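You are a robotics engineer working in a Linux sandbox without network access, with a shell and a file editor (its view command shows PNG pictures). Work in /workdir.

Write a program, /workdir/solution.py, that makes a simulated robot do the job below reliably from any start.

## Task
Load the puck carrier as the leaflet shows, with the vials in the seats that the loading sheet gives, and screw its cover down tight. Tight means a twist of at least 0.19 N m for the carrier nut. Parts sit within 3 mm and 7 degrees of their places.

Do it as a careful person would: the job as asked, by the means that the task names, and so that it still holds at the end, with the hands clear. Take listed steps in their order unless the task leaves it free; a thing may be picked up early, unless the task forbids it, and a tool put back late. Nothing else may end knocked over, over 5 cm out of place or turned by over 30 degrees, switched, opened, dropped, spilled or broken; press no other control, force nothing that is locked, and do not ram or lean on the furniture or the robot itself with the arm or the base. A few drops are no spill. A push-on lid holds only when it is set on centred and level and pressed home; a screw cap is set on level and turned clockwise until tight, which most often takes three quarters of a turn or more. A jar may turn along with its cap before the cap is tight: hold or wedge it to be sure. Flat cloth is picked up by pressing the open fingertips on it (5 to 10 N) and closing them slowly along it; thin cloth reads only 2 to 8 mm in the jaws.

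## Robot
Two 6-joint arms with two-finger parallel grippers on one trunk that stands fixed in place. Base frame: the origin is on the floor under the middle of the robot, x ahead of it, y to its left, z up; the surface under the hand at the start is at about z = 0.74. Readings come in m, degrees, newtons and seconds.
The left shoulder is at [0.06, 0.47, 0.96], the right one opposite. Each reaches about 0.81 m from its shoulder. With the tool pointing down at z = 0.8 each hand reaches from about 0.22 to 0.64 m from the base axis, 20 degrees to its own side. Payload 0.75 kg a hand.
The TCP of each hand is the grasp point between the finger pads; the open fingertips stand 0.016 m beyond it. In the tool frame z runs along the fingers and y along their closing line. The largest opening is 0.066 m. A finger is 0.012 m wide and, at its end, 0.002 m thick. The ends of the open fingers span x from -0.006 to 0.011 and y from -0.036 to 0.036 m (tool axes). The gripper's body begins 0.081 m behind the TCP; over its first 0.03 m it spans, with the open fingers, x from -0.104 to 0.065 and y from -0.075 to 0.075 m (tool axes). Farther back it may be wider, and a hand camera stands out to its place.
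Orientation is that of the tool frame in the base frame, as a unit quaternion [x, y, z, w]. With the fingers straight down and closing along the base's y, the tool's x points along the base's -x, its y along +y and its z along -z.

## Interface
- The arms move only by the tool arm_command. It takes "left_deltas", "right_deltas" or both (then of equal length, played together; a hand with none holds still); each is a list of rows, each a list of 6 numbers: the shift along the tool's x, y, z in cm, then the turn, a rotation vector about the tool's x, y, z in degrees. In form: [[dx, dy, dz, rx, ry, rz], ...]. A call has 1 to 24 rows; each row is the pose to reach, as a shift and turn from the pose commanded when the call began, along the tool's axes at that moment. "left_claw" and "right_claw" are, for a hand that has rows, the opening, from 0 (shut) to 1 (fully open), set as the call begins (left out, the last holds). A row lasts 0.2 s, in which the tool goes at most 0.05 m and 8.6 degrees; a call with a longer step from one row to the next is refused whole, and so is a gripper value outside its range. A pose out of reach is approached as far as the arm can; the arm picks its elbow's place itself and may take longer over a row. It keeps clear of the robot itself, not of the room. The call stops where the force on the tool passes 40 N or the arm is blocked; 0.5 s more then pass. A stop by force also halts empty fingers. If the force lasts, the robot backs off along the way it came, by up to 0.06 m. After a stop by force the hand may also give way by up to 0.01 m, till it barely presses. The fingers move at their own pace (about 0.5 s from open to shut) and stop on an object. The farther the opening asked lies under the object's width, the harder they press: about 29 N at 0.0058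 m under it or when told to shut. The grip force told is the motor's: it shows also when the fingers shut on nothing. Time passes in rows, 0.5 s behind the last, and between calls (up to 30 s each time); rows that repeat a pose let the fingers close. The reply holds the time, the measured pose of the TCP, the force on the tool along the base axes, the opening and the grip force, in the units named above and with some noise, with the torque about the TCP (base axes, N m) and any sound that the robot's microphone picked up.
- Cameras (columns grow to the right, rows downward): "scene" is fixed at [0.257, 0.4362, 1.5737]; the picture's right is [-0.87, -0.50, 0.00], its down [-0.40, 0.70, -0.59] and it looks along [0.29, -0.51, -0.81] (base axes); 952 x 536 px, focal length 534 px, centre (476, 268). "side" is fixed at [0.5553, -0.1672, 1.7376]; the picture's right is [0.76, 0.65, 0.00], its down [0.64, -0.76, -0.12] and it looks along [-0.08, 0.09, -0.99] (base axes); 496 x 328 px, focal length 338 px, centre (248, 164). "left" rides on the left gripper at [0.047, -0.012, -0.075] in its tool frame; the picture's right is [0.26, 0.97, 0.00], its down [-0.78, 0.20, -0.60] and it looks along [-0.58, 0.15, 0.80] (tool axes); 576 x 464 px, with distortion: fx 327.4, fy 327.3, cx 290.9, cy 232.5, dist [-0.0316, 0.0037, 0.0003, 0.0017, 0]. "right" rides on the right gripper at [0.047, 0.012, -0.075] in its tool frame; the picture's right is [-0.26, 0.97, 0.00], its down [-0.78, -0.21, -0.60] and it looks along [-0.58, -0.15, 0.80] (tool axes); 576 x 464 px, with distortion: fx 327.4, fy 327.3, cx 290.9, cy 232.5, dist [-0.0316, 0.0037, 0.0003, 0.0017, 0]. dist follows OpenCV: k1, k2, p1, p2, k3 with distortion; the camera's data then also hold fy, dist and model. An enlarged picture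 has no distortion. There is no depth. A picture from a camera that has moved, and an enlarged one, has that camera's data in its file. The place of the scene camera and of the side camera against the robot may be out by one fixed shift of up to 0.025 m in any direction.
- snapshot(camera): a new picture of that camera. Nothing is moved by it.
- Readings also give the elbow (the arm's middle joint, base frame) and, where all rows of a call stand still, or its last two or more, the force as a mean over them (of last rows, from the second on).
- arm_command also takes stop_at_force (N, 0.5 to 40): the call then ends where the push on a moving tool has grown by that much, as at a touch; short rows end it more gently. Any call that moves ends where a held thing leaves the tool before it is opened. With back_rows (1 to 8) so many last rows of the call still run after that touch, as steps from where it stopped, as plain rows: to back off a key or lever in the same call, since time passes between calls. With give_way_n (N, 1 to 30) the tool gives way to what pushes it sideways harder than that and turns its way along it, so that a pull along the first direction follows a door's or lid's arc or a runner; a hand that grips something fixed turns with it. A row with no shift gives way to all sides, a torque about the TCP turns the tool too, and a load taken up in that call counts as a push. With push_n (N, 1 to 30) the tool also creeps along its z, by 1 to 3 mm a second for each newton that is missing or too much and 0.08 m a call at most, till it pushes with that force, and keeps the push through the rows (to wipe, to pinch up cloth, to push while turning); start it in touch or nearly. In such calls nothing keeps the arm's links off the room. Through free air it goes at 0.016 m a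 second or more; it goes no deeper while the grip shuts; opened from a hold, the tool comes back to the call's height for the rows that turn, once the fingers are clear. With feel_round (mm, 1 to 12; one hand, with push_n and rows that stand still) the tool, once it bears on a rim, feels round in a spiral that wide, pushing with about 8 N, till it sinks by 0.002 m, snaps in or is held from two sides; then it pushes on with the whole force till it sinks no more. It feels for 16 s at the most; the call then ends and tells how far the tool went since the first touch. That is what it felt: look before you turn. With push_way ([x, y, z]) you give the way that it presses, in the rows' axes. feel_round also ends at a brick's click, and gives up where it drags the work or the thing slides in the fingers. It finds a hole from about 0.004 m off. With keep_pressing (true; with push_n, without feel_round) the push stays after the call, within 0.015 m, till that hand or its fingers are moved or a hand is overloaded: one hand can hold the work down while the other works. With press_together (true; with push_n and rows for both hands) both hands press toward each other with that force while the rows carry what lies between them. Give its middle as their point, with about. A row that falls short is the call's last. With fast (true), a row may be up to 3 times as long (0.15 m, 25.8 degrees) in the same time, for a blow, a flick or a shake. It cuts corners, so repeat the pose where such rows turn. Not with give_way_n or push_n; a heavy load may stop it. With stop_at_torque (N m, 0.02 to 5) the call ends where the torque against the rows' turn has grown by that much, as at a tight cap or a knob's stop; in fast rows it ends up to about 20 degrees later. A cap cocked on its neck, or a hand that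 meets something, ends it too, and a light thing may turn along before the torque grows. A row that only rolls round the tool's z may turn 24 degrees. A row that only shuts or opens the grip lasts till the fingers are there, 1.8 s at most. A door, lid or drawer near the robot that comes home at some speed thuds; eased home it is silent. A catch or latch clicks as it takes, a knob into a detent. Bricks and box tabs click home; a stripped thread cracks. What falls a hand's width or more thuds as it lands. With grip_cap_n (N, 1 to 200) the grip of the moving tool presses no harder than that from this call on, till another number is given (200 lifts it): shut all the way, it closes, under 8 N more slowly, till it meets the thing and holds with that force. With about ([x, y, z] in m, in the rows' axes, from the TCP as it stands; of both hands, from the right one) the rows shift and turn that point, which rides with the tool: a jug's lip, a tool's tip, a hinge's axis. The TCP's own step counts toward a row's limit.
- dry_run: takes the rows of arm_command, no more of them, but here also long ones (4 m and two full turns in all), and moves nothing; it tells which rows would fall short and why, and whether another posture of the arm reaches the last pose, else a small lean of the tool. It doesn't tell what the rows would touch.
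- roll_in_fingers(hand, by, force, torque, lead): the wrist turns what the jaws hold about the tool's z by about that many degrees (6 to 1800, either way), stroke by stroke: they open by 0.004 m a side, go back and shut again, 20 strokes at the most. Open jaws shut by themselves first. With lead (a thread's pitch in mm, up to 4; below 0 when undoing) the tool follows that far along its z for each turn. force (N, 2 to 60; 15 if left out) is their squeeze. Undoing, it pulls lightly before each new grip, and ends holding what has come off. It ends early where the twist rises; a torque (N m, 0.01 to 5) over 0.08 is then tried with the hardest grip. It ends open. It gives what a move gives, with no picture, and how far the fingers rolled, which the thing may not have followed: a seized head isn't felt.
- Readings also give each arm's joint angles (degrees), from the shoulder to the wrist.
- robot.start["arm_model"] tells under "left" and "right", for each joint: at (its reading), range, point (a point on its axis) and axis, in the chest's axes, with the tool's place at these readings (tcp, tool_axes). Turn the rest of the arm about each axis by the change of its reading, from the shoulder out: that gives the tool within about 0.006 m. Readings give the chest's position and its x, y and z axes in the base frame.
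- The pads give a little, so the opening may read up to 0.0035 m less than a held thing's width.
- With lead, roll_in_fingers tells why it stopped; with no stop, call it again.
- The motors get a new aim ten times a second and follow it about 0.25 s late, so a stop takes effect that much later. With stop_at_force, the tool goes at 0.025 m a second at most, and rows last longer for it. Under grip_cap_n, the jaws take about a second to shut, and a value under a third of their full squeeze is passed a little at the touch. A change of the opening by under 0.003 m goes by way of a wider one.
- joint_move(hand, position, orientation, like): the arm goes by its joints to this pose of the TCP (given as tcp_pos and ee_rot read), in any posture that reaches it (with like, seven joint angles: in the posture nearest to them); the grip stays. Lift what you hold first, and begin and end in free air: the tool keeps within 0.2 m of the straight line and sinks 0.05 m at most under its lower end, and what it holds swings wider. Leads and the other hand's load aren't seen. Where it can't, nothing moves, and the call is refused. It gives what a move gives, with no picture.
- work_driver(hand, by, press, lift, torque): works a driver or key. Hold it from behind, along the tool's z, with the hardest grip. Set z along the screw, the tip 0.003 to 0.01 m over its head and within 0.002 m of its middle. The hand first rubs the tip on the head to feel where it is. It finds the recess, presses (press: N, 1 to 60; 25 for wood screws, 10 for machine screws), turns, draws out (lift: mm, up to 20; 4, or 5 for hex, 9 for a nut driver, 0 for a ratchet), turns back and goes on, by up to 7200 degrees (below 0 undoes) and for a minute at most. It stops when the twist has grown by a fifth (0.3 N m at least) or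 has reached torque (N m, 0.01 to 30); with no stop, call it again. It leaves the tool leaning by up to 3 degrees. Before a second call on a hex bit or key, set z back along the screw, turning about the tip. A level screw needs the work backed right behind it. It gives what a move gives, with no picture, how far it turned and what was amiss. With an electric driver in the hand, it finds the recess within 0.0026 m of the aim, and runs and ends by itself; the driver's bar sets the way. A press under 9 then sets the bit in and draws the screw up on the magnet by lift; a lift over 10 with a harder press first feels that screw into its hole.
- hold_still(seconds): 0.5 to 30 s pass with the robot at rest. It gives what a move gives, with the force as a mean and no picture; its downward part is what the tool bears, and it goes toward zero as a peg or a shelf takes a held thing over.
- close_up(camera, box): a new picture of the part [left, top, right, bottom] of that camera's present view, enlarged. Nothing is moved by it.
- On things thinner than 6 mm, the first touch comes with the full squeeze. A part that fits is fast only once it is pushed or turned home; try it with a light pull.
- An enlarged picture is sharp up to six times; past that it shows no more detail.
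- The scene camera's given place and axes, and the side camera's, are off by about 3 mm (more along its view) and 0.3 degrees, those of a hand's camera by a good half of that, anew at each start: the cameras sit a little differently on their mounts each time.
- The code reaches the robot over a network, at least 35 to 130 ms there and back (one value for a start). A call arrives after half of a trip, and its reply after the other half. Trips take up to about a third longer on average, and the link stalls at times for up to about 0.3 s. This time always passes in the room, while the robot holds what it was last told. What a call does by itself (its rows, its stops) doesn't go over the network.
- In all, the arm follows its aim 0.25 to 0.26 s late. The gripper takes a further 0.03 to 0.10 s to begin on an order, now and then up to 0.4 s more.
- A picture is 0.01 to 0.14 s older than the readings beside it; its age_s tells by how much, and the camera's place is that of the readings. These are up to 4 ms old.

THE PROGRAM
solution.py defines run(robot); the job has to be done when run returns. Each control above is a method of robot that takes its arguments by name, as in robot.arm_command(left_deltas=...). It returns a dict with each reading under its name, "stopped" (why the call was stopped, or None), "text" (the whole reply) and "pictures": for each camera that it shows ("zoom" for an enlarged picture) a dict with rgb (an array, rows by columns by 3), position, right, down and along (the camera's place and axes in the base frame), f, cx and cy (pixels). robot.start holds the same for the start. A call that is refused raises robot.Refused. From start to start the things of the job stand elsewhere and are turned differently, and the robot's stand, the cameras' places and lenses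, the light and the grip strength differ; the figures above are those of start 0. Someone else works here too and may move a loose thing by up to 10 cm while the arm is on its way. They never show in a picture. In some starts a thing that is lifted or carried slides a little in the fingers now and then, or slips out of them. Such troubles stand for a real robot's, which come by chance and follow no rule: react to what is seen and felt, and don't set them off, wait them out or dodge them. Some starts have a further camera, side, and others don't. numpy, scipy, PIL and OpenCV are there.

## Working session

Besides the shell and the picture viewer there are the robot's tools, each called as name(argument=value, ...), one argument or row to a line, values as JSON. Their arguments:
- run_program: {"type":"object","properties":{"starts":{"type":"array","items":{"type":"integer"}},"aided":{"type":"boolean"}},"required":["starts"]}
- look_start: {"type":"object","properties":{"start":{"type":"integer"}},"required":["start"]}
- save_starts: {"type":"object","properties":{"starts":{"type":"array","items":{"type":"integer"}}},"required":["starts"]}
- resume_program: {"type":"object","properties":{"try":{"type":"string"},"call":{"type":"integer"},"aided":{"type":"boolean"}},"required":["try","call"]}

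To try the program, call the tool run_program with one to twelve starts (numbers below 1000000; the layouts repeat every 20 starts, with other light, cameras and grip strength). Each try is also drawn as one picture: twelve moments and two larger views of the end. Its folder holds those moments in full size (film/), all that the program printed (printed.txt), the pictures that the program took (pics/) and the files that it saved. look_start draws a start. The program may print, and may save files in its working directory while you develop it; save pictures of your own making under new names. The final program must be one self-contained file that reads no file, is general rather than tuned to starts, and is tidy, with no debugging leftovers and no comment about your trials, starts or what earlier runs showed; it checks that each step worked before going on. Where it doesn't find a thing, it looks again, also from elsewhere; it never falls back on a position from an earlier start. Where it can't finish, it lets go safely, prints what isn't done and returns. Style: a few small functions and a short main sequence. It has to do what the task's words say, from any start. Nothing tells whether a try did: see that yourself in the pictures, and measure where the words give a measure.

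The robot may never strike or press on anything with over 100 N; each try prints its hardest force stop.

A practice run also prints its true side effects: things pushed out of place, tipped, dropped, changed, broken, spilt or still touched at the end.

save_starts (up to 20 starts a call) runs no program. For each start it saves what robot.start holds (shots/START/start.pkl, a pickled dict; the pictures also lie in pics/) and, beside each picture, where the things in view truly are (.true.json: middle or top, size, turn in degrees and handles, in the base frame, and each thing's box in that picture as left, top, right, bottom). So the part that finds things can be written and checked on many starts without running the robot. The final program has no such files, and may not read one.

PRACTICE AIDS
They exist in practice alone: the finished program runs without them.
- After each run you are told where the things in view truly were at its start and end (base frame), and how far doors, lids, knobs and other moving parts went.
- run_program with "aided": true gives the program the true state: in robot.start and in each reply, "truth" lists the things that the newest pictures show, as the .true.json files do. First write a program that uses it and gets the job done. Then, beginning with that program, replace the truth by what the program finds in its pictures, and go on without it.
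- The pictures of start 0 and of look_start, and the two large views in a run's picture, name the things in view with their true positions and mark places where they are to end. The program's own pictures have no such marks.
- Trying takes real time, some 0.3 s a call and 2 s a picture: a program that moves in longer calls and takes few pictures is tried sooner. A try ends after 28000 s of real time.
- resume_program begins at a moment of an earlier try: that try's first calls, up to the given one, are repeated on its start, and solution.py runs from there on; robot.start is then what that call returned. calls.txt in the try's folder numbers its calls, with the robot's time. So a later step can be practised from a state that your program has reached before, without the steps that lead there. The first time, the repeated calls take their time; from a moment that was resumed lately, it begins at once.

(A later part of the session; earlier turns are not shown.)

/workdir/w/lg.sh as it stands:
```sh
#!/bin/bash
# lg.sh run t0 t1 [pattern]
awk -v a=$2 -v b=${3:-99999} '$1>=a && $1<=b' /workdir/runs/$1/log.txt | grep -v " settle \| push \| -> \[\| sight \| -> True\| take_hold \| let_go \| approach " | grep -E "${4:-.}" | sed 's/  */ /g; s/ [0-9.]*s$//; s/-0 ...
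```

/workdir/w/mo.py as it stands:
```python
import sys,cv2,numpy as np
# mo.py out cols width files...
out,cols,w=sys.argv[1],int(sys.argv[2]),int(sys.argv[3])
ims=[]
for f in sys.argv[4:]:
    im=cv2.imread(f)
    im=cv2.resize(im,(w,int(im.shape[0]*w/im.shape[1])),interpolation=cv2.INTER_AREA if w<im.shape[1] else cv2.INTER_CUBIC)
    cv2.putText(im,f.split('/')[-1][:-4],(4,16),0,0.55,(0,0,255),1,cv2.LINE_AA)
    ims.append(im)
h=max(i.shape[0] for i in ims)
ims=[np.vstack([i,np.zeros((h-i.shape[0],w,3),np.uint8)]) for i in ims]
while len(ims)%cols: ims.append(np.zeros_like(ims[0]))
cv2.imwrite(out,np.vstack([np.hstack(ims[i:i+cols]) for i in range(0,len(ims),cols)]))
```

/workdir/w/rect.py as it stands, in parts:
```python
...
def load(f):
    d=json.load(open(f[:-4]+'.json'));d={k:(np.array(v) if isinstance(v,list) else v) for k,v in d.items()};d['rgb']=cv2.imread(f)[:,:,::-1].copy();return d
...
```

```bash
cd /workdir; ls runs | tail -12; W=220 w/lg.sh 016_start10 0 60 | tail -25; echo; tail -25 runs/016_start8/log.txt | cut -c1-200; echo; tail -12 runs/016_start12/log.txt | cut -c1-300; for s in 6 9 11 13; do grep -A3 " tighten" runs/016_start$s/log.txt | cut -c1-120; done
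```

```text
013_start0
013_start1
014_start2
015_start2
016_start10
016_start11
016_start12
016_start13
016_start6
016_start7
016_start8
016_start9
 7.2 survey <<run_path>._R object at 0x7f0 teal puck 400
 7.2 locate c12 P6 teal puck (400, 180) r=0.68 [485.6 271 720.8 -84.1 0.1] d [-14.4 271 -31.2 0 -0.2 -84.1]
 7.2 survey <<run_path>._R object at 0x7f0 orange puck 400
 7.2 locate c13 P7 orange puck (400, 180) r=0.72 [486.8 148.8 716.1 83.7 0] d [-13.2 148.8 -35.9 0 0 83.7]
 7.2 survey <<run_path>._R object at 0x7f0 nut 110
 7.2 locate c14 P8 nut (110, 180) r=0.54 [528.2 218.8 759.2 -123.8 0.1] d [1.1 7.8 7.2 0 -0.1 -123.8]
 7.2 read_board right vial board
 7.2 find right vial board
 7.2 move right [281.8 -259.8 935.1 -136.8 165.1] [479.2 -328.9 927.9 -161.4 175] [479.2 -328.9 927.9 -161.4 175]
 27.4 locate c15 P9 vial board (40, 12) r=0.57 [541 -283.1 744.3 -92.1 7.7] d [-23.5 -3.7 4.3 -1 7.6 -7.2]
 27.4 move right [486.2 -327.1 941.9 -161.5 180]
 28.8 locate c16 P10 vial board (20, 6) r=0.57 [545.4 -305.4 743.1 -91.1 0.8] d [-2.1 0.6 1.3 -0.8 -0.2 0.9]
 28.8 move right [489.5 -324.5 944 -161.3 180]
 30 locate c17 P11 vial board (20, 6) r=0.57 [547.2 -303.9 744.1 -90.9 0.2] d [-0.8 -0.9 0.1 -0.1 0.2 0.2]
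 30 -> ((teal,[-6.5 20],blue),(teal,[-21 0],green),(teal,[-6.5 -20],yellow),(teal,[17 -12.3],red),(orange,[17 12.3],blue),(orange,[-6.5 20],yellow),(orange,[-21 0],red),(orange,[-6.5 -20],black),(orange,[17 -12.3],green)
 30 draw_near left right carrier -42.90
 30 pull_carrier right carrier [375 -42.9]
 31.1 claw call#19 66 -> 66.3 0.2
 31.1 find right carrier
 31.1 move right [489.5 -322.2 944.9 -161.1 179.9] [489.5 -82.2 907.2 -137.9 172] [489.5 -82.2 907.2 -137.9 172]
 34.1 locate c18 P12 carrier (40, 12) r=0.57 [545.6 -33.9 750.3 -70.6 1.7] d [0.5 4.3 10.3 1.6 0.5 -6.2]
 34.1 move right [488.9 -83 905.4 -137.6 174] [536.2 -42.1 885 -93.1 154] [541.9 -38 855.8 -93.1 154]
 37.1 TEXT arm_command None ['right hand out of reach, approached as far as the arm can: row 10 (row 10: joint 2 at its end (1 is at the shoulder); short by 0.003 m and 2 degrees)']
 37.1 !! Trouble('the right arm does not get where it is sent')
 37.1 cpu 19.047217965

 531.0    ease_in right red vial [309.8 22.2 759.9 103.7 0.2] 16.00
 531.9     steer [-0.5 -0.1 -3.5] left [-0.8 0.0 -0.4] F [0.9 1.6 -0.7] w 10.2
 532.7     steer [-0.8 0.0 -3.5] left [-0.8 -1.4 -1.4] F [0.9 -1.6 3.6] w 10.2
 533.5     steer [-0.8 -1.4 -3.5] left [-0.4 0.9 0.8] F [0.7 1.5 1.7] w 10.2
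 533.5     -> True
 533.5    push right [13.8 -0.6 40.4] [309.8 22.2 753.9]
 535.4     steer [-0.4 0.9 -15.9] left [-0.5 -0.3 -5.8] F [-0.9 -4.3 9.4] w 10.2
 536.2     -> [-0.5 -0.3 -5.8]
 536.2   leave right red vial orange puck [-21.0 0.0 6.0 0.6 0.0]
 536.2    let_go right 17.20 45
 537.2     claw call#389 17.2 -> 17.5 0.1
 539.5     steer [0.0 0.0 45.0] left [-4.8 -3.1 -2.3] F [0.1 0.7 -1.9] w 17.5
 540.5    claw call#391 66.0 -> 66.1 0.0
 540.5    sight right red vial orange puck
 540.5     locate c283 P97 carrier (20, 6) r=0.60 [314.9 -1.7 743.8 -77.0 0.2] d [-0.2 -0.3 -0.2 -0.1 -0.2 -0.1] 0.3s
 540.5     fit c284 (P97) orange puck r=0.68 d [-0.1 0.3 0.2 -0.0 -0.0 -0.3]
 540.5     locate c285 P98 carrier (45, 12) r=0.55 [300.6 -11.3 742.4 -77.8 0.2] d [6.4 -16.3 -1.3 0.1 0.1 -0.8] 2.0s
 540.5     fit c286 (P98) orange puck r=0.58 d [0.0 0.1 -0.1 0.1 -0.0 -0.5]
 540.5     locate c287 P97 red vial (6, 0) r=0.69 [309.6 23.4 757.7 103.3 1.0] d [0.9 -0.4 -2.1 0.0 0.8 0.0] 0.0s
 540.5     fit c288 (P97,P98) red vial r=0.60 d [0.4 0.3 -1.2 0.4 0.7 -0.0]
 540.5     locate c289 P98 red vial (6, 0) r=0.67 [312.8 18.5 757.8 103.3 1.0] d [-4.6 -2.4 -2.0 -0.3 0.7 0.0] 0.0s
 540.5     fit c290 (P97,P98) red vial r=0.56 d [2.4 0.9 2.0 -0.9 2.8 0.0]
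 540.5     -> True
 540.5    !! Trouble('the red vial does not sit in its place')
 540.5  cpu 99.804727544

 602.9     fit c342 (P114,P115) green vial r=0.68 d [0.2 0.2 -0.0 0.5 -0.3 -0.0]
 602.9     -> True
 602.9  fit_cover left cover carrier @call 466 c343
 602.9   pick_up left cover  56
 602.9    take_hold left cover  56 28 False
 606.8     claw call#467 66.0 -> 64.5 0.2
 606.8     approach left cover  False
 606.8      find left cover
 606.8       move left [226.7 231.6 900.4 124.8 141.4] [607.6 -37.5 885.0 137.2 124.0] [607.6 -37.5 814.8 137.2 124.0]
 609.5        TEXT arm_command stopped in row 11 (left hand): the arm was blocked (hand on the other arm); the commanded pose is now the measured one ['left hand out of reach, approached as far as the arm can: row 10 (row 10: the arm would meet the other arm; short by 0.006 m and 0.0 degrees)', 'sto
 609.5        !! Trouble('the left arm was stopped: stopped in row 11 (left hand): the arm was blocked (hand on the other arm); the commanded pose is now the measured one')
 609.5  cpu 98.550180421
 911.7   tighten left
 915.6    -> 0.31
 916.6   claw call#642 44.0 -> 43.9 0.1
 918.4   sight left nut carrier
--
 924.0   tighten left
 928.7    -> 0.21
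 929.7   claw call#656 44.0 -> 43.8 0.0
 930.7   sight left nut carrier
--
 937.2   tighten left
 942.0    -> 0.24
 942.9   claw call#671 44.0 -> 43.7 0.0
 943.9   sight left nut carrier
--
 949.8   tighten left
 954.4    -> 0.23
 954.4   leave left nut carrier [0.0 0.0 66.0 0.0 0.0]
 954.4    let_go left 30.90 45
 827.4   tighten left
 829.6    -> 0.32
 829.6   leave left nut carrier [0.0 0.0 66.0 0.0 0.0]
 829.6    let_go left 30.60 45
 906.6   tighten left
 909.9    -> 0.33
 909.9   leave left nut carrier [0.0 0.0 66.0 0.0 0.0]
 909.9    let_go left 30.70 45
 916.5   tighten left
 919.6    -> 0.34
 919.6   leave left nut carrier [0.0 0.0 66.0 0.0 0.0]
 919.6    let_go left 30.60 45
```

```bash
cd /workdir; W=220 w/lg.sh 016_start12 0 30 | grep -v "survey\|move\|fit " | head -30; for s in 6 7 8 9 10 11 13; do echo == $s; W=120 w/lg.sh 016_start$s 0 20 locate; done
```

```text
 2.6 calibrate left
 6.2 calibrate right
 7 locate c9 P3 carrier (400, 180) r=0.48 [525.5 -13.6 721.4 -101.7 0.1] d [25.5 -13.6 -18.6 0 -0.1 -101.7]
 7 locate c10 P4 vial board (400, 180) r=0.49 [532.8 -286.5 716.2 -95 0.8] d [32.8 -286.5 -23.8 -0.8 0.4 -95]
 7 locate c11 P5 cover (400, 180) r=0.43 [579.5 235.9 755.6 -84.3 0.1] d [79.5 235.9 -3.4 0.2 0 -84.3]
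 7 locate c12 P6 cover (400, 180) r=0.47 [720.8 -142.4 764.1 -93.1 0.1] d [220.8 -142.4 5.1 0 -0.1 -93.1]
 7 locate c13 P7 teal puck (400, 180) r=0.68 [454 266.6 722 -78.4 0.1] d [-46 266.6 -30 -0.1 -0.1 -78.4]
 7 locate c14 P8 orange puck (400, 180) r=0.66 [466.9 143 719.3 90.1 0.1] d [-33.1 143 -32.7 -0.1 -0.1 90.1]
 7 locate c15 P9 nut (110, 180) r=0.18 [456 146.6 754.3 -84.4 0] d [-91.2 57.6 2.3 0 0 -84.4]
 7 locate c16 P10 nut (110, 180) r=0.23 [460 130.5 752.3 -101.8 0] d [-87.2 41.5 0.3 0 0 -101.8]
 7 read_board right vial board
 7 find right vial board
== 6
 6.9 locate c9 P3 carrier (400, 180) r=0.47 [530.9 -58.5 719.7 -90.2 0.4] d [30.9 -58.5 -20.3 0 -0.4 -90.2]
 6.9 locate c10 P4 vial board (400, 180) r=0.55 [509.6 -284.2 731.1 -93.4 1.4] d [9.6 -284.2 -8.9 -0.1 1.6 -93.4]
 6.9 locate c11 P5 cover (400, 180) r=0.58 [589 226.8 737.6 -83.2 0.1] d [89 226.8 -21.4 0.1 0 -83.2]
 6.9 locate c12 P6 teal puck (400, 180) r=0.78 [446.5 272.9 721.1 -77.2 0] d [-53.5 272.9 -30.9 0 0 -77.2]
 6.9 locate c13 P7 orange puck (400, 180) r=0.74 [462.9 152.1 723.4 91 0.1] d [-37.1 152.1 -28.6 -0.1 0 91]
 6.9 locate c14 P8 nut (110, 180) r=0.61 [523.3 217.4 738.4 22.5 0.1] d [23.8 0.2 -13.6 0 0.1 22.5]
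== 7
 7 locate c9 P3 carrier (400, 180) r=0.49 [535.6 -52.1 732.2 -80.8 0.1] d [35.6 -52.1 -7.8 -0.1 0 -80.8]
 7 locate c10 P4 vial board (400, 180) r=0.34 [508.1 -302.2 724.1 -92.5 1] d [8.1 -302.2 -15.9 -1 0.4 -92.5]
 7 locate c11 P5 vial board (400, 180) r=0.46 [513.4 -296.7 721.8 -92.1 0.5] d [13.4 -296.7 -18.2 -0.6 0.1 -92.1]
 7 locate c12 P6 cover (400, 180) r=0.48 [583.7 217.8 762.7 91.9 0.1] d [83.7 217.8 3.7 -0.1 0 91.9]
 7 locate c13 P7 teal puck (400, 180) r=0.70 [465.3 261.5 733 -83.1 0] d [-34.7 261.5 -19 0 0 -83.1]
 7 locate c14 P8 orange puck (400, 180) r=0.69 [468.9 137.4 730.2 85.3 0] d [-31.1 137.4 -21.8 0 0 85.3]
 7 locate c15 P9 nut (110, 180) r=0.55 [512.1 217.6 754.6 84.4 0.1] d [6.1 12 2.6 -0.1 0 84.4]
== 8
 7.1 locate c9 P3 carrier (400, 180) r=0.56 [535.6 -40.9 734.9 -96.9 0.1] d [35.6 -40.9 -5.1 0.1 0.1 -96.9]
 7.1 locate c10 P4 vial board (400, 180) r=0.56 [551.1 -264.5 729.9 -91.4 0.3] d [51.1 -264.5 -10.1 0.1 -0.4 -91.4]
 7.1 locate c11 P5 cover (400, 180) r=0.61 [605.2 217.7 753.6 -98.8 0.1] d [105.2 217.7 -5.4 0.1 -0.1 -98.8]
 7.1 locate c12 P6 teal puck (400, 180) r=0.77 [479.1 302.5 734.3 -92.9 0] d [-20.9 302.5 -17.7 0 0 -92.9]
 7.1 locate c13 P7 orange puck (400, 180) r=0.74 [462.6 181.1 737 75.4 0] d [-37.4 181.1 -15 0 0 75.4]
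 7.1 locate c14 P8 nut (110, 180) r=0.73 [531.6 229.9 744.3 -67.5 0.2] d [16 -3.9 -7.7 0 -0.2 -67.5]
== 9
 7.2 locate c9 P3 carrier (400, 180) r=0.50 [544.6 -14.2 729 -99.5 0.1] d [44.6 -14.2 -11 0.1 0.1 -99.5]
 7.2 locate c10 P4 vial board (400, 180) r=0.53 [532.7 -268.9 736.5 -94.8 1.4] d [32.7 -268.9 -3.5 0 1.6 -94.8]
 7.2 locate c11 P5 cover (400, 180) r=0.59 [626.1 239.9 744.9 91.2 0.1] d [126.1 239.9 -14.1 -0.1 -0.1 91.2]
 7.2 locate c12 P6 teal puck (400, 180) r=0.77 [489.1 299 727.8 -83 0] d [-10.9 299 -24.2 0 0 -83]
 7.2 locate c13 P7 orange puck (400, 180) r=0.74 [492.3 177.3 728.6 85.2 0] d [-7.7 177.3 -23.4 0 0 85.2]
 7.2 locate c14 P8 nut (110, 180) r=0.57 [554.7 238.5 739.5 -112.5 0.1] d [18.8 -0.2 -12.5 -0.1 -0.1 -112.5]
== 10
 7.2 locate c9 P3 carrier (400, 180) r=0.52 [541.5 -35.3 720.7 -64.3 0.1] d [41.5 -35.3 -19.3 0 0.1 -64.3]
 7.2 locate c10 P4 vial board (400, 180) r=0.51 [546.8 -306.2 714.7 -84.8 0.3] d [46.8 -306.2 -25.3 -0.3 0.2 -84.8]
 7.2 locate c11 P5 cover (400, 180) r=0.50 [609 213.3 742.1 -90 0.1] d [109 213.3 -16.9 0 0 -90]
 7.2 locate c12 P6 teal puck (400, 180) r=0.68 [485.6 271 720.8 -84.1 0.1] d [-14.4 271 -31.2 0 -0.2 -84.1]
 7.2 locate c13 P7 orange puck (400, 180) r=0.72 [486.8 148.8 716.1 83.7 0] d [-13.2 148.8 -35.9 0 0 83.7]
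 7.2 locate c14 P8 nut (110, 180) r=0.54 [528.2 218.8 759.2 -123.8 0.1] d [1.1 7.8 7.2 0 -0.1 -123.8]
== 11
 7.3 locate c9 P3 carrier (400, 180) r=0.53 [521.4 -47.6 728.2 -81.6 0] d [21.4 -47.6 -11.8 0 0 -81.6]
 7.3 locate c10 P4 vial board (400, 180) r=0.40 [533.6 -288.7 721.1 -90.4 0.6] d [33.6 -288.7 -18.9 -0.6 0.4 -90.4]
 7.3 locate c11 P5 vial board (400, 180) r=0.53 [526.8 -292.1 733.3 -90 0.2] d [26.8 -292.1 -6.7 0.2 -0.1 -90]
 7.3 locate c12 P6 cover (400, 180) r=0.53 [587.4 275.6 751.8 103.4 0.4] d [87.4 275.6 -7.2 -0.1 0.4 103.4]
 7.3 locate c13 P7 teal puck (400, 180) r=0.72 [458.3 295.2 726.7 -70.6 0.1] d [-41.7 295.2 -25.3 0.1 0 -70.6]
 7.3 locate c14 P8 orange puck (400, 180) r=0.71 [487.4 176.4 725.4 97.6 0] d [-12.6 176.4 -26.6 0 0 97.6]
 7.3 locate c15 P9 nut (110, 180) r=0.57 [514.6 263 748.8 67.5 0] d [3.6 13.9 -3.2 0 0 67.5]
== 13
 7.3 locate c9 P3 carrier (400, 180) r=0.53 [539 -18.7 726 -92.9 0.1] d [39 -18.7 -14 0.1 0 -92.9]
 7.3 locate c10 P4 vial board (400, 180) r=0.57 [531.8 -263.7 718.9 -94.5 0.4] d [31.8 -263.7 -21.1 -0.3 0.3 -94.5]
 7.3 locate c11 P5 cover (400, 180) r=0.53 [592.7 221.2 747.3 -92.6 0] d [92.7 221.2 -11.7 0 0 -92.6]
 7.3 locate c12 P6 teal puck (400, 180) r=0.74 [470.8 284.9 729.3 -86.5 0.2] d [-29.2 284.9 -22.7 0.1 -0.2 -86.5]
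 7.3 locate c13 P7 orange puck (400, 180) r=0.73 [466.6 163.5 725.2 81.3 0.1] d [-33.4 163.5 -26.8 -0.1 0 81.3]
 7.3 locate c14 P8 nut (110, 180) r=0.57 [513.7 229.3 761.1 11.2 0.1] d [3.7 6.1 9.1 -0.1 0 11.2]
```

```bash
cd /workdir; python3 w/mo.py w/a.png 2 800 start0/pics/000_scene.png runs/016_start12/ov/005.jpg runs/016_start12/ov/006.jpg runs/016_start8/ov/098.jpg; cat w/lib.py; ls runs/016_start8 shots | head -60
```

```text
import glob,pickle,sys,time,os
for _f in sorted(glob.glob('/workdir/w/src/[0-8]*.py')): exec(compile(open(_f).read(),_f,'exec'))
np.set_printoptions(precision=2,suppress=True,linewidth=200)
def tool(r,h): return pose(np.array(r[h+'_tcp_pos'])*1000,Rotation.from_quat(r[h+'_ee_rot']).as_matrix())
class FakeHand:
    def __init__(s,r,h,d): s.pose=tool(r,h);s.mount=inv(s.pose)@camera_pose(d);s.children=[];s.opening=r[h+'_gripper_width']*1000
def draw(rgb,pic,ths,s=1,all=False):
    im=cv2.resize(np.ascontiguousarray(rgb[:,:,::-1]),None,fx=s,fy=s,interpolation=cv2.INTER_CUBIC)
    for t in ths:
        for q in pic.pixels(t.pose,(t.edges if all else outline(pic,t))[:,:3]): cv2.circle(im,tuple(int(v) for v in np.clip((q+.5)*s-.5,-99,9999)*16),12,(0,255,0),-1,cv2.LINE_AA,4)
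    return im
def grid(ims,c,out='/workdir/w/a.png',w=None):
    w=w or ims[0].shape[1];h=int(w*ims[0].shape[0]/ims[0].shape[1])
    ims=[cv2.resize(i,(w,h),interpolation=cv2.INTER_AREA) for i in ims]
    while len(ims)%c: ims.append(ims[0]*0)
    cv2.imwrite(out,np.vstack([np.hstack(ims[i:i+c]) for i in range(0,len(ims),c)]))
def remake(name):
    w=name.split()
    return {'carrier':make_carrier,'cover':make_cover,'nut':make_nut,'board':make_board}[w[-1]]() if w[-1] in('carrier','cover','nut','board') else make_puck(w[0]) if w[-1]=='puck' else make_vial(w[0]) if w[-1]=='vial' else None
def load_case(run,k):
    """-> name,args,kwargs with fresh models"""
    d=f'/workdir/runs/{run}/raw/';name,a,kw=pickle.load(open(d+'c%04d.pkl'%k,'rb'));memo={}
    def un(o):
        if isinstance(o,dict) and '@' in o:
            if id(o) in memo: return memo[id(o)]
            c=o['@']
            if c=='Thing':
                t=remake(o['name']);fresh=t is not None;t=t or Thing.__new__(Thing);memo[id(o)]=t
                for k,v in o.items():
                    if k!='@' and (not fresh or k in('parent','local','children')): t.__dict__[k]=un(v)
                return t
            if c=='Hand':
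                t=memo[id(o)]=Hand.__new__(Hand)
                for k,v in o.items():
                    if k!='@': t.__dict__[k]=un(v)
                return t
            rgb=cv2.imread(d+'%03d.png'%o['id'])[:,:,::-1]
            P=o['pose']
            t=memo[id(o)]=Picture(dict(rgb=rgb,f=o['focal'][0],fy=o['focal'][1],cx=o['centre'][0]+.5,cy=o['centre'][1]+.5,dist=o['distortion'],position=P[:3,3]/1000,right=P[:3,0],down=P[:3,1],along=P[:3,2]))
            t.hands=un(o['hands']);t.rgb=rgb;t.id=o['id']
            return t
        if isinstance(o,(list,tuple)): return type(o)(un(x) for x in o)
        return o
    return name,un(a),kw
def cases(run,pat=''):
    import re
    return [(int(m[1]),l.strip()) for l in open(f'/workdir/runs/{run}/log.txt') for m in [re.search(r'(?:fit|locate) c(\d+) ',l)] if m and re.search(pat,l)]
def crop(p,frame,pt,mm,ths,n=420,gain=1):
    c=p.pixels(frame,np.array(pt,float));s=n/(mm*p.scale(frame@pose(pt)))
    M=np.array([[s,0,n/2-s*c[0]],[0,s,n/2-s*c[1]]]);im=cv2.warpAffine(np.ascontiguousarray(p.rgb[:,:,::-1]),M,(n,n),flags=cv2.INTER_CUBIC)
    if gain!=1: im=np.clip((im-np.median(im))*gain+128,0,255).astype('u1')
    for t,col in zip(ths,[(0,255,0),(255,0,255),(0,255,255)]):
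        for q in p.pixels(t.pose,outline(p,t,True)[:,:3]): cv2.circle(im,tuple(int(v*16) for v in np.clip(M@np.r_[q,1],-99,9999)),14,col,-1,cv2.LINE_AA,4)
    return im
runs/016_start8:
calls.pkl
calls.txt
film
film.png
log.txt
ov
pics
printed.txt
raw
solution.py

shots:
0
1
10
11
12
13
14
15
16
17
18
19
2
3
4
5
6
7
8
9
```

View /workdir/w/a.png

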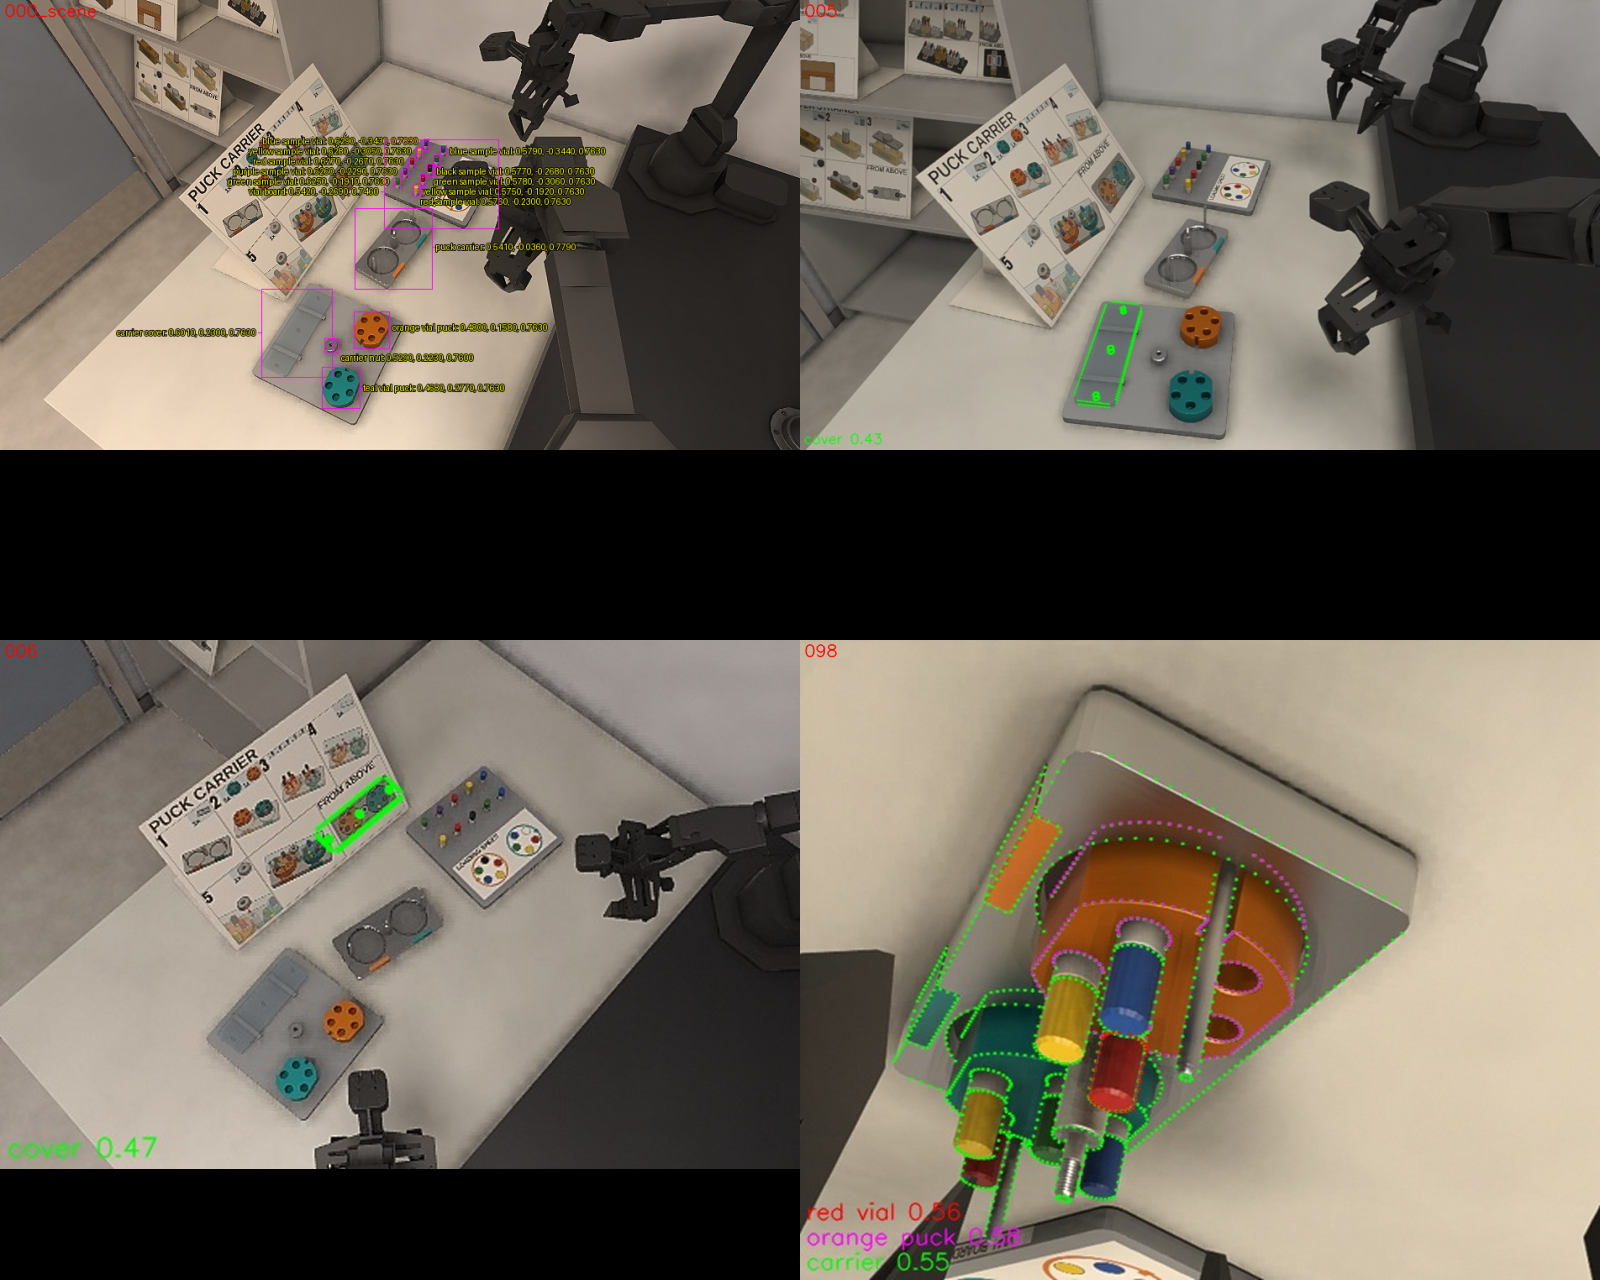

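```bash
cd /workdir; tail -12 runs/016_start7/log.txt | cut -c1-420; python3 - <<'E'
import pickle,numpy as np
np.set_printoptions(precision=3,suppress=True)
c=pickle.load(open('runs/016_start7/calls.pkl','rb'))
for n,k,r in c[-3:]: print(n,len(k.get('left_deltas',[])),r['clock'],r['left_tcp_pos'],r['left_gripper_width'],r['left_gripper_force'])
c=pickle.load(open('runs/016_start10/calls.pkl','rb'))
for n,k,r in c[-3:]: print(n,len(k.get('right_deltas',[])),r.get('clock'),r.get('right_tcp_pos'),r.get('right_joint angles'))
s=pickle.load(open('shots/10/start.pkl','rb'))
for j in s['arm_model']['right']['joints'] if 'joints' in s['arm_model']['right'] else s['arm_model']['right'].items(): print(j)
E
```

```text
 114.5     move left [467.0 148.8 799.7 87.8 172.0]
 116.3     steer [0.3 -1.4 -15.1] left [-1.1 0.4 0.3] F [0.5 0.1 1.6] w 65.4
 116.3     settle left [1.5 0.0 10.0] [467.0 148.9 766.6] 1.10
 117.3      steer [-1.1 0.4 -7.7] left [-1.0 0.3 -0.1] F [-0.2 0.2 1.3] w 65.4
 118.7     claw call#71 0.0 -> 57.8 32.6
 121.5    steer [0.0 0.0 40.0] left [3.5 0.3 4.4] F [0.7 0.7 -3.8] w 57.8
 121.5   put_in left orange puck carrier [-45.0 0.0 10.0 180.0 0.0] (60.00,6.00)
 121.5    move right [281.7 -253.3 942.5 -135.4 163.0] [241.1 -107.1 893.2 -116.5 142.0] [241.1 -107.1 893.2 -116.5 142.0]
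 123.9    move left [464.7 147.7 885.0 87.3 172.4] [327.9 66.0 885.0 74.9 170.9] [327.9 66.0 855.0 74.9 170.9]
 126.1     TEXT arm_command stopped in row 9 (left hand): the held thing left the tool; the commanded pose is now the measured one ['stopped in row 9 (left hand): the held thing left the tool; the commanded pose is now the measured one']
 126.1     !! Trouble('the left arm was stopped: stopped in row 9 (left hand): the held thing left the tool; the commanded pose is now the measured one')
 126.1  cpu 38.482148318
arm_command 11 121.5 [0.4647, 0.1477, 0.8121] 0.0578 33.0
arm_command 0 123.9 [0.4654, 0.1473, 0.813] 0.0578 33.1
arm_command 12 126.1 [0.4025, 0.1068, 0.8941] 0.0 25.4
arm_command 12 34.1 [0.4889, -0.083, 0.9054] [39.6, 43.7, 0.0, 52.9, 7.5, 75.3, -4.0]
snapshot 0 None None None
arm_command 12 37.1 [0.5337, -0.0397, 0.9077] [34.2, 65.6, 0.0, 14.5, 26.7, 87.2, -51.1]
('at', [38.02, -3.15, 0.0, 89.36, 0.08, 94.91, 37.78])
('range', [[-175.0, 175.0], [-104.0, 70.0], [0.0, 0.0], [2.0, 178.0], [-175.0, 175.0], [-105.0, 126.0], [-175.0, 175.0]])
('point', [[0.06, -0.47, -0.0481], [0.06, -0.47, 0.0], [0.06, -0.47, 0.0], [0.0938, -0.4435, 0.3028], [0.251, -0.3206, 0.3161], [0.3297, -0.2592, 0.3227], [0.328, -0.2603, 0.218]])
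('axis', [[0.0, 0.0, 1.0], [-0.616, 0.7878, 0.0], [0.0, 0.0, 0.0], [-0.616, 0.7878, 0.0], [0.786, 0.6146, 0.0662], [-0.616, 0.7877, 0.0015], [-0.0162, -0.0108, -0.9998]])
('slides', [False, False, False, False, False, False, False])
('tcp', [0.3265, -0.2613, 0.123])
('tool_axes', [[-0.9999, -0.0034, 0.0154], [-0.0036, 0.9999, -0.0108], [-0.0154, -0.0108, -0.9998]])
```

```bash
cd /workdir; cat > w/tq.py <<'E'
import pickle,sys,numpy as np
for run in sys.argv[1:]:
    c=pickle.load(open(f'runs/{run}/calls.pkl','rb'))
    I=[i for i,(n,k,r) in enumerate(c) if 'stop_at_torque' in k]
    if not I: continue
    print('\n==',run,end='')
    for n,k,r in c[I[0]:]:
        if n!='arm_command' or 'left_deltas' not in k: continue
        d=np.array(k['left_deltas']);m=r['left_moment'][2]
        if k.get('left_claw')==0: print('\n g%.0f w%.1f'%(r['left_gripper_force'],r['left_gripper_width']*1e3),end='')
        elif 'stop_at_torque' in k: print(' run%s %.2f'%('!'*bool(r['stopped']),m),end='')
        elif abs(d[-1,5]-4)<.01: print(' %.2f'%m,end='')
        elif d[0,5]<-5: print(' back %.2f'%m,end='')
        elif 'left_claw' in k: print(' open %.2f'%m,end='')
E
python3 w/tq.py 016_start6 016_start9 016_start11 016_start13
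```

```text
== 016_start6 run 0.04 open 0.01 back -0.02
 g22 w24.1 run 0.05 open 0.05 back -0.04
 g22 w24.3 run 0.05 open 0.01 back -0.04
 g22 w24.1 run 0.01 open 0.05 back -0.05
 g22 w24.0 run 0.07 open 0.03 back -0.02
 g22 w23.8 run 0.05 open -0.01 back 0.02
 g22 w24.2 run 0.07 open 0.02 back -0.02
 g22 w24.1 run 0.02 open 0.00 back -0.05
 g22 w23.7 run! -0.10 0.12 0.14 0.21 0.25 0.31 open 0.05 back -0.01
 g22 w23.9 run! -0.17 0.17 0.17 0.21 0.21 0.18 0.17 open 0.03 back -0.05
 g22 w24.1 run! -0.15 0.19 0.16 0.24 0.22 0.20 0.19 open 0.02 back 0.00
 g22 w24.1 run! -0.14 0.11 0.22 0.17 0.21 0.22 0.23 open 0.01 open -0.03
== 016_start9 run 0.08 open 0.01 back -0.04
 g33 w23.6 run 0.06 open 0.02 back -0.03
 g33 w23.6 run 0.13 open -0.01 back 0.02
 g33 w23.4 run 0.05 open 0.01 back -0.04
 g33 w23.1 run 0.04 open 0.05 back -0.03
 g33 w23.7 run 0.08 open 0.02 back -0.01
 g33 w23.3 run 0.09 open 0.01 back -0.04
 g33 w23.6 run 0.08 open 0.06 back 0.04
 g32 w23.9 run! -0.18 0.25 0.26 0.32 open 0.03 open 0.00
== 016_start11 run 0.07 open 0.02 back -0.01
 g33 w23.5 run 0.09 open -0.01 back -0.03
 g33 w23.5 run 0.04 open 0.01 back -0.03
 g33 w23.7 run 0.06 open 0.01 back -0.03
 g33 w23.7 run 0.07 open -0.01 back -0.03
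 g33 w23.4 run 0.09 open 0.02 back -0.02
 g33 w24.2 run 0.04 open -0.03 back -0.05
 g32 w23.4 run 0.09 open 0.02 back -0.04
 g33 w23.5 run! -0.16 0.19 0.28 0.28 0.33 open 0.03 open -0.04
== 016_start13 run 0.09 open 0.06 back 0.00
 g26 w23.4 run 0.11 open 0.02 back -0.07
 g26 w23.8 run 0.06 open 0.03 back -0.01
 g26 w24.0 run 0.07 open 0.02 back -0.04
 g26 w23.6 run 0.07 open 0.04 back 0.00
 g26 w23.4 run 0.02 open 0.02 back 0.02
 g26 w23.7 run 0.07 open 0.05 back 0.01
 g26 w23.9 run 0.11 open 0.03 back -0.03
 g26 w23.5 run! -0.14 0.24 0.27 0.30 0.34 open 0.06 open 0.01
```

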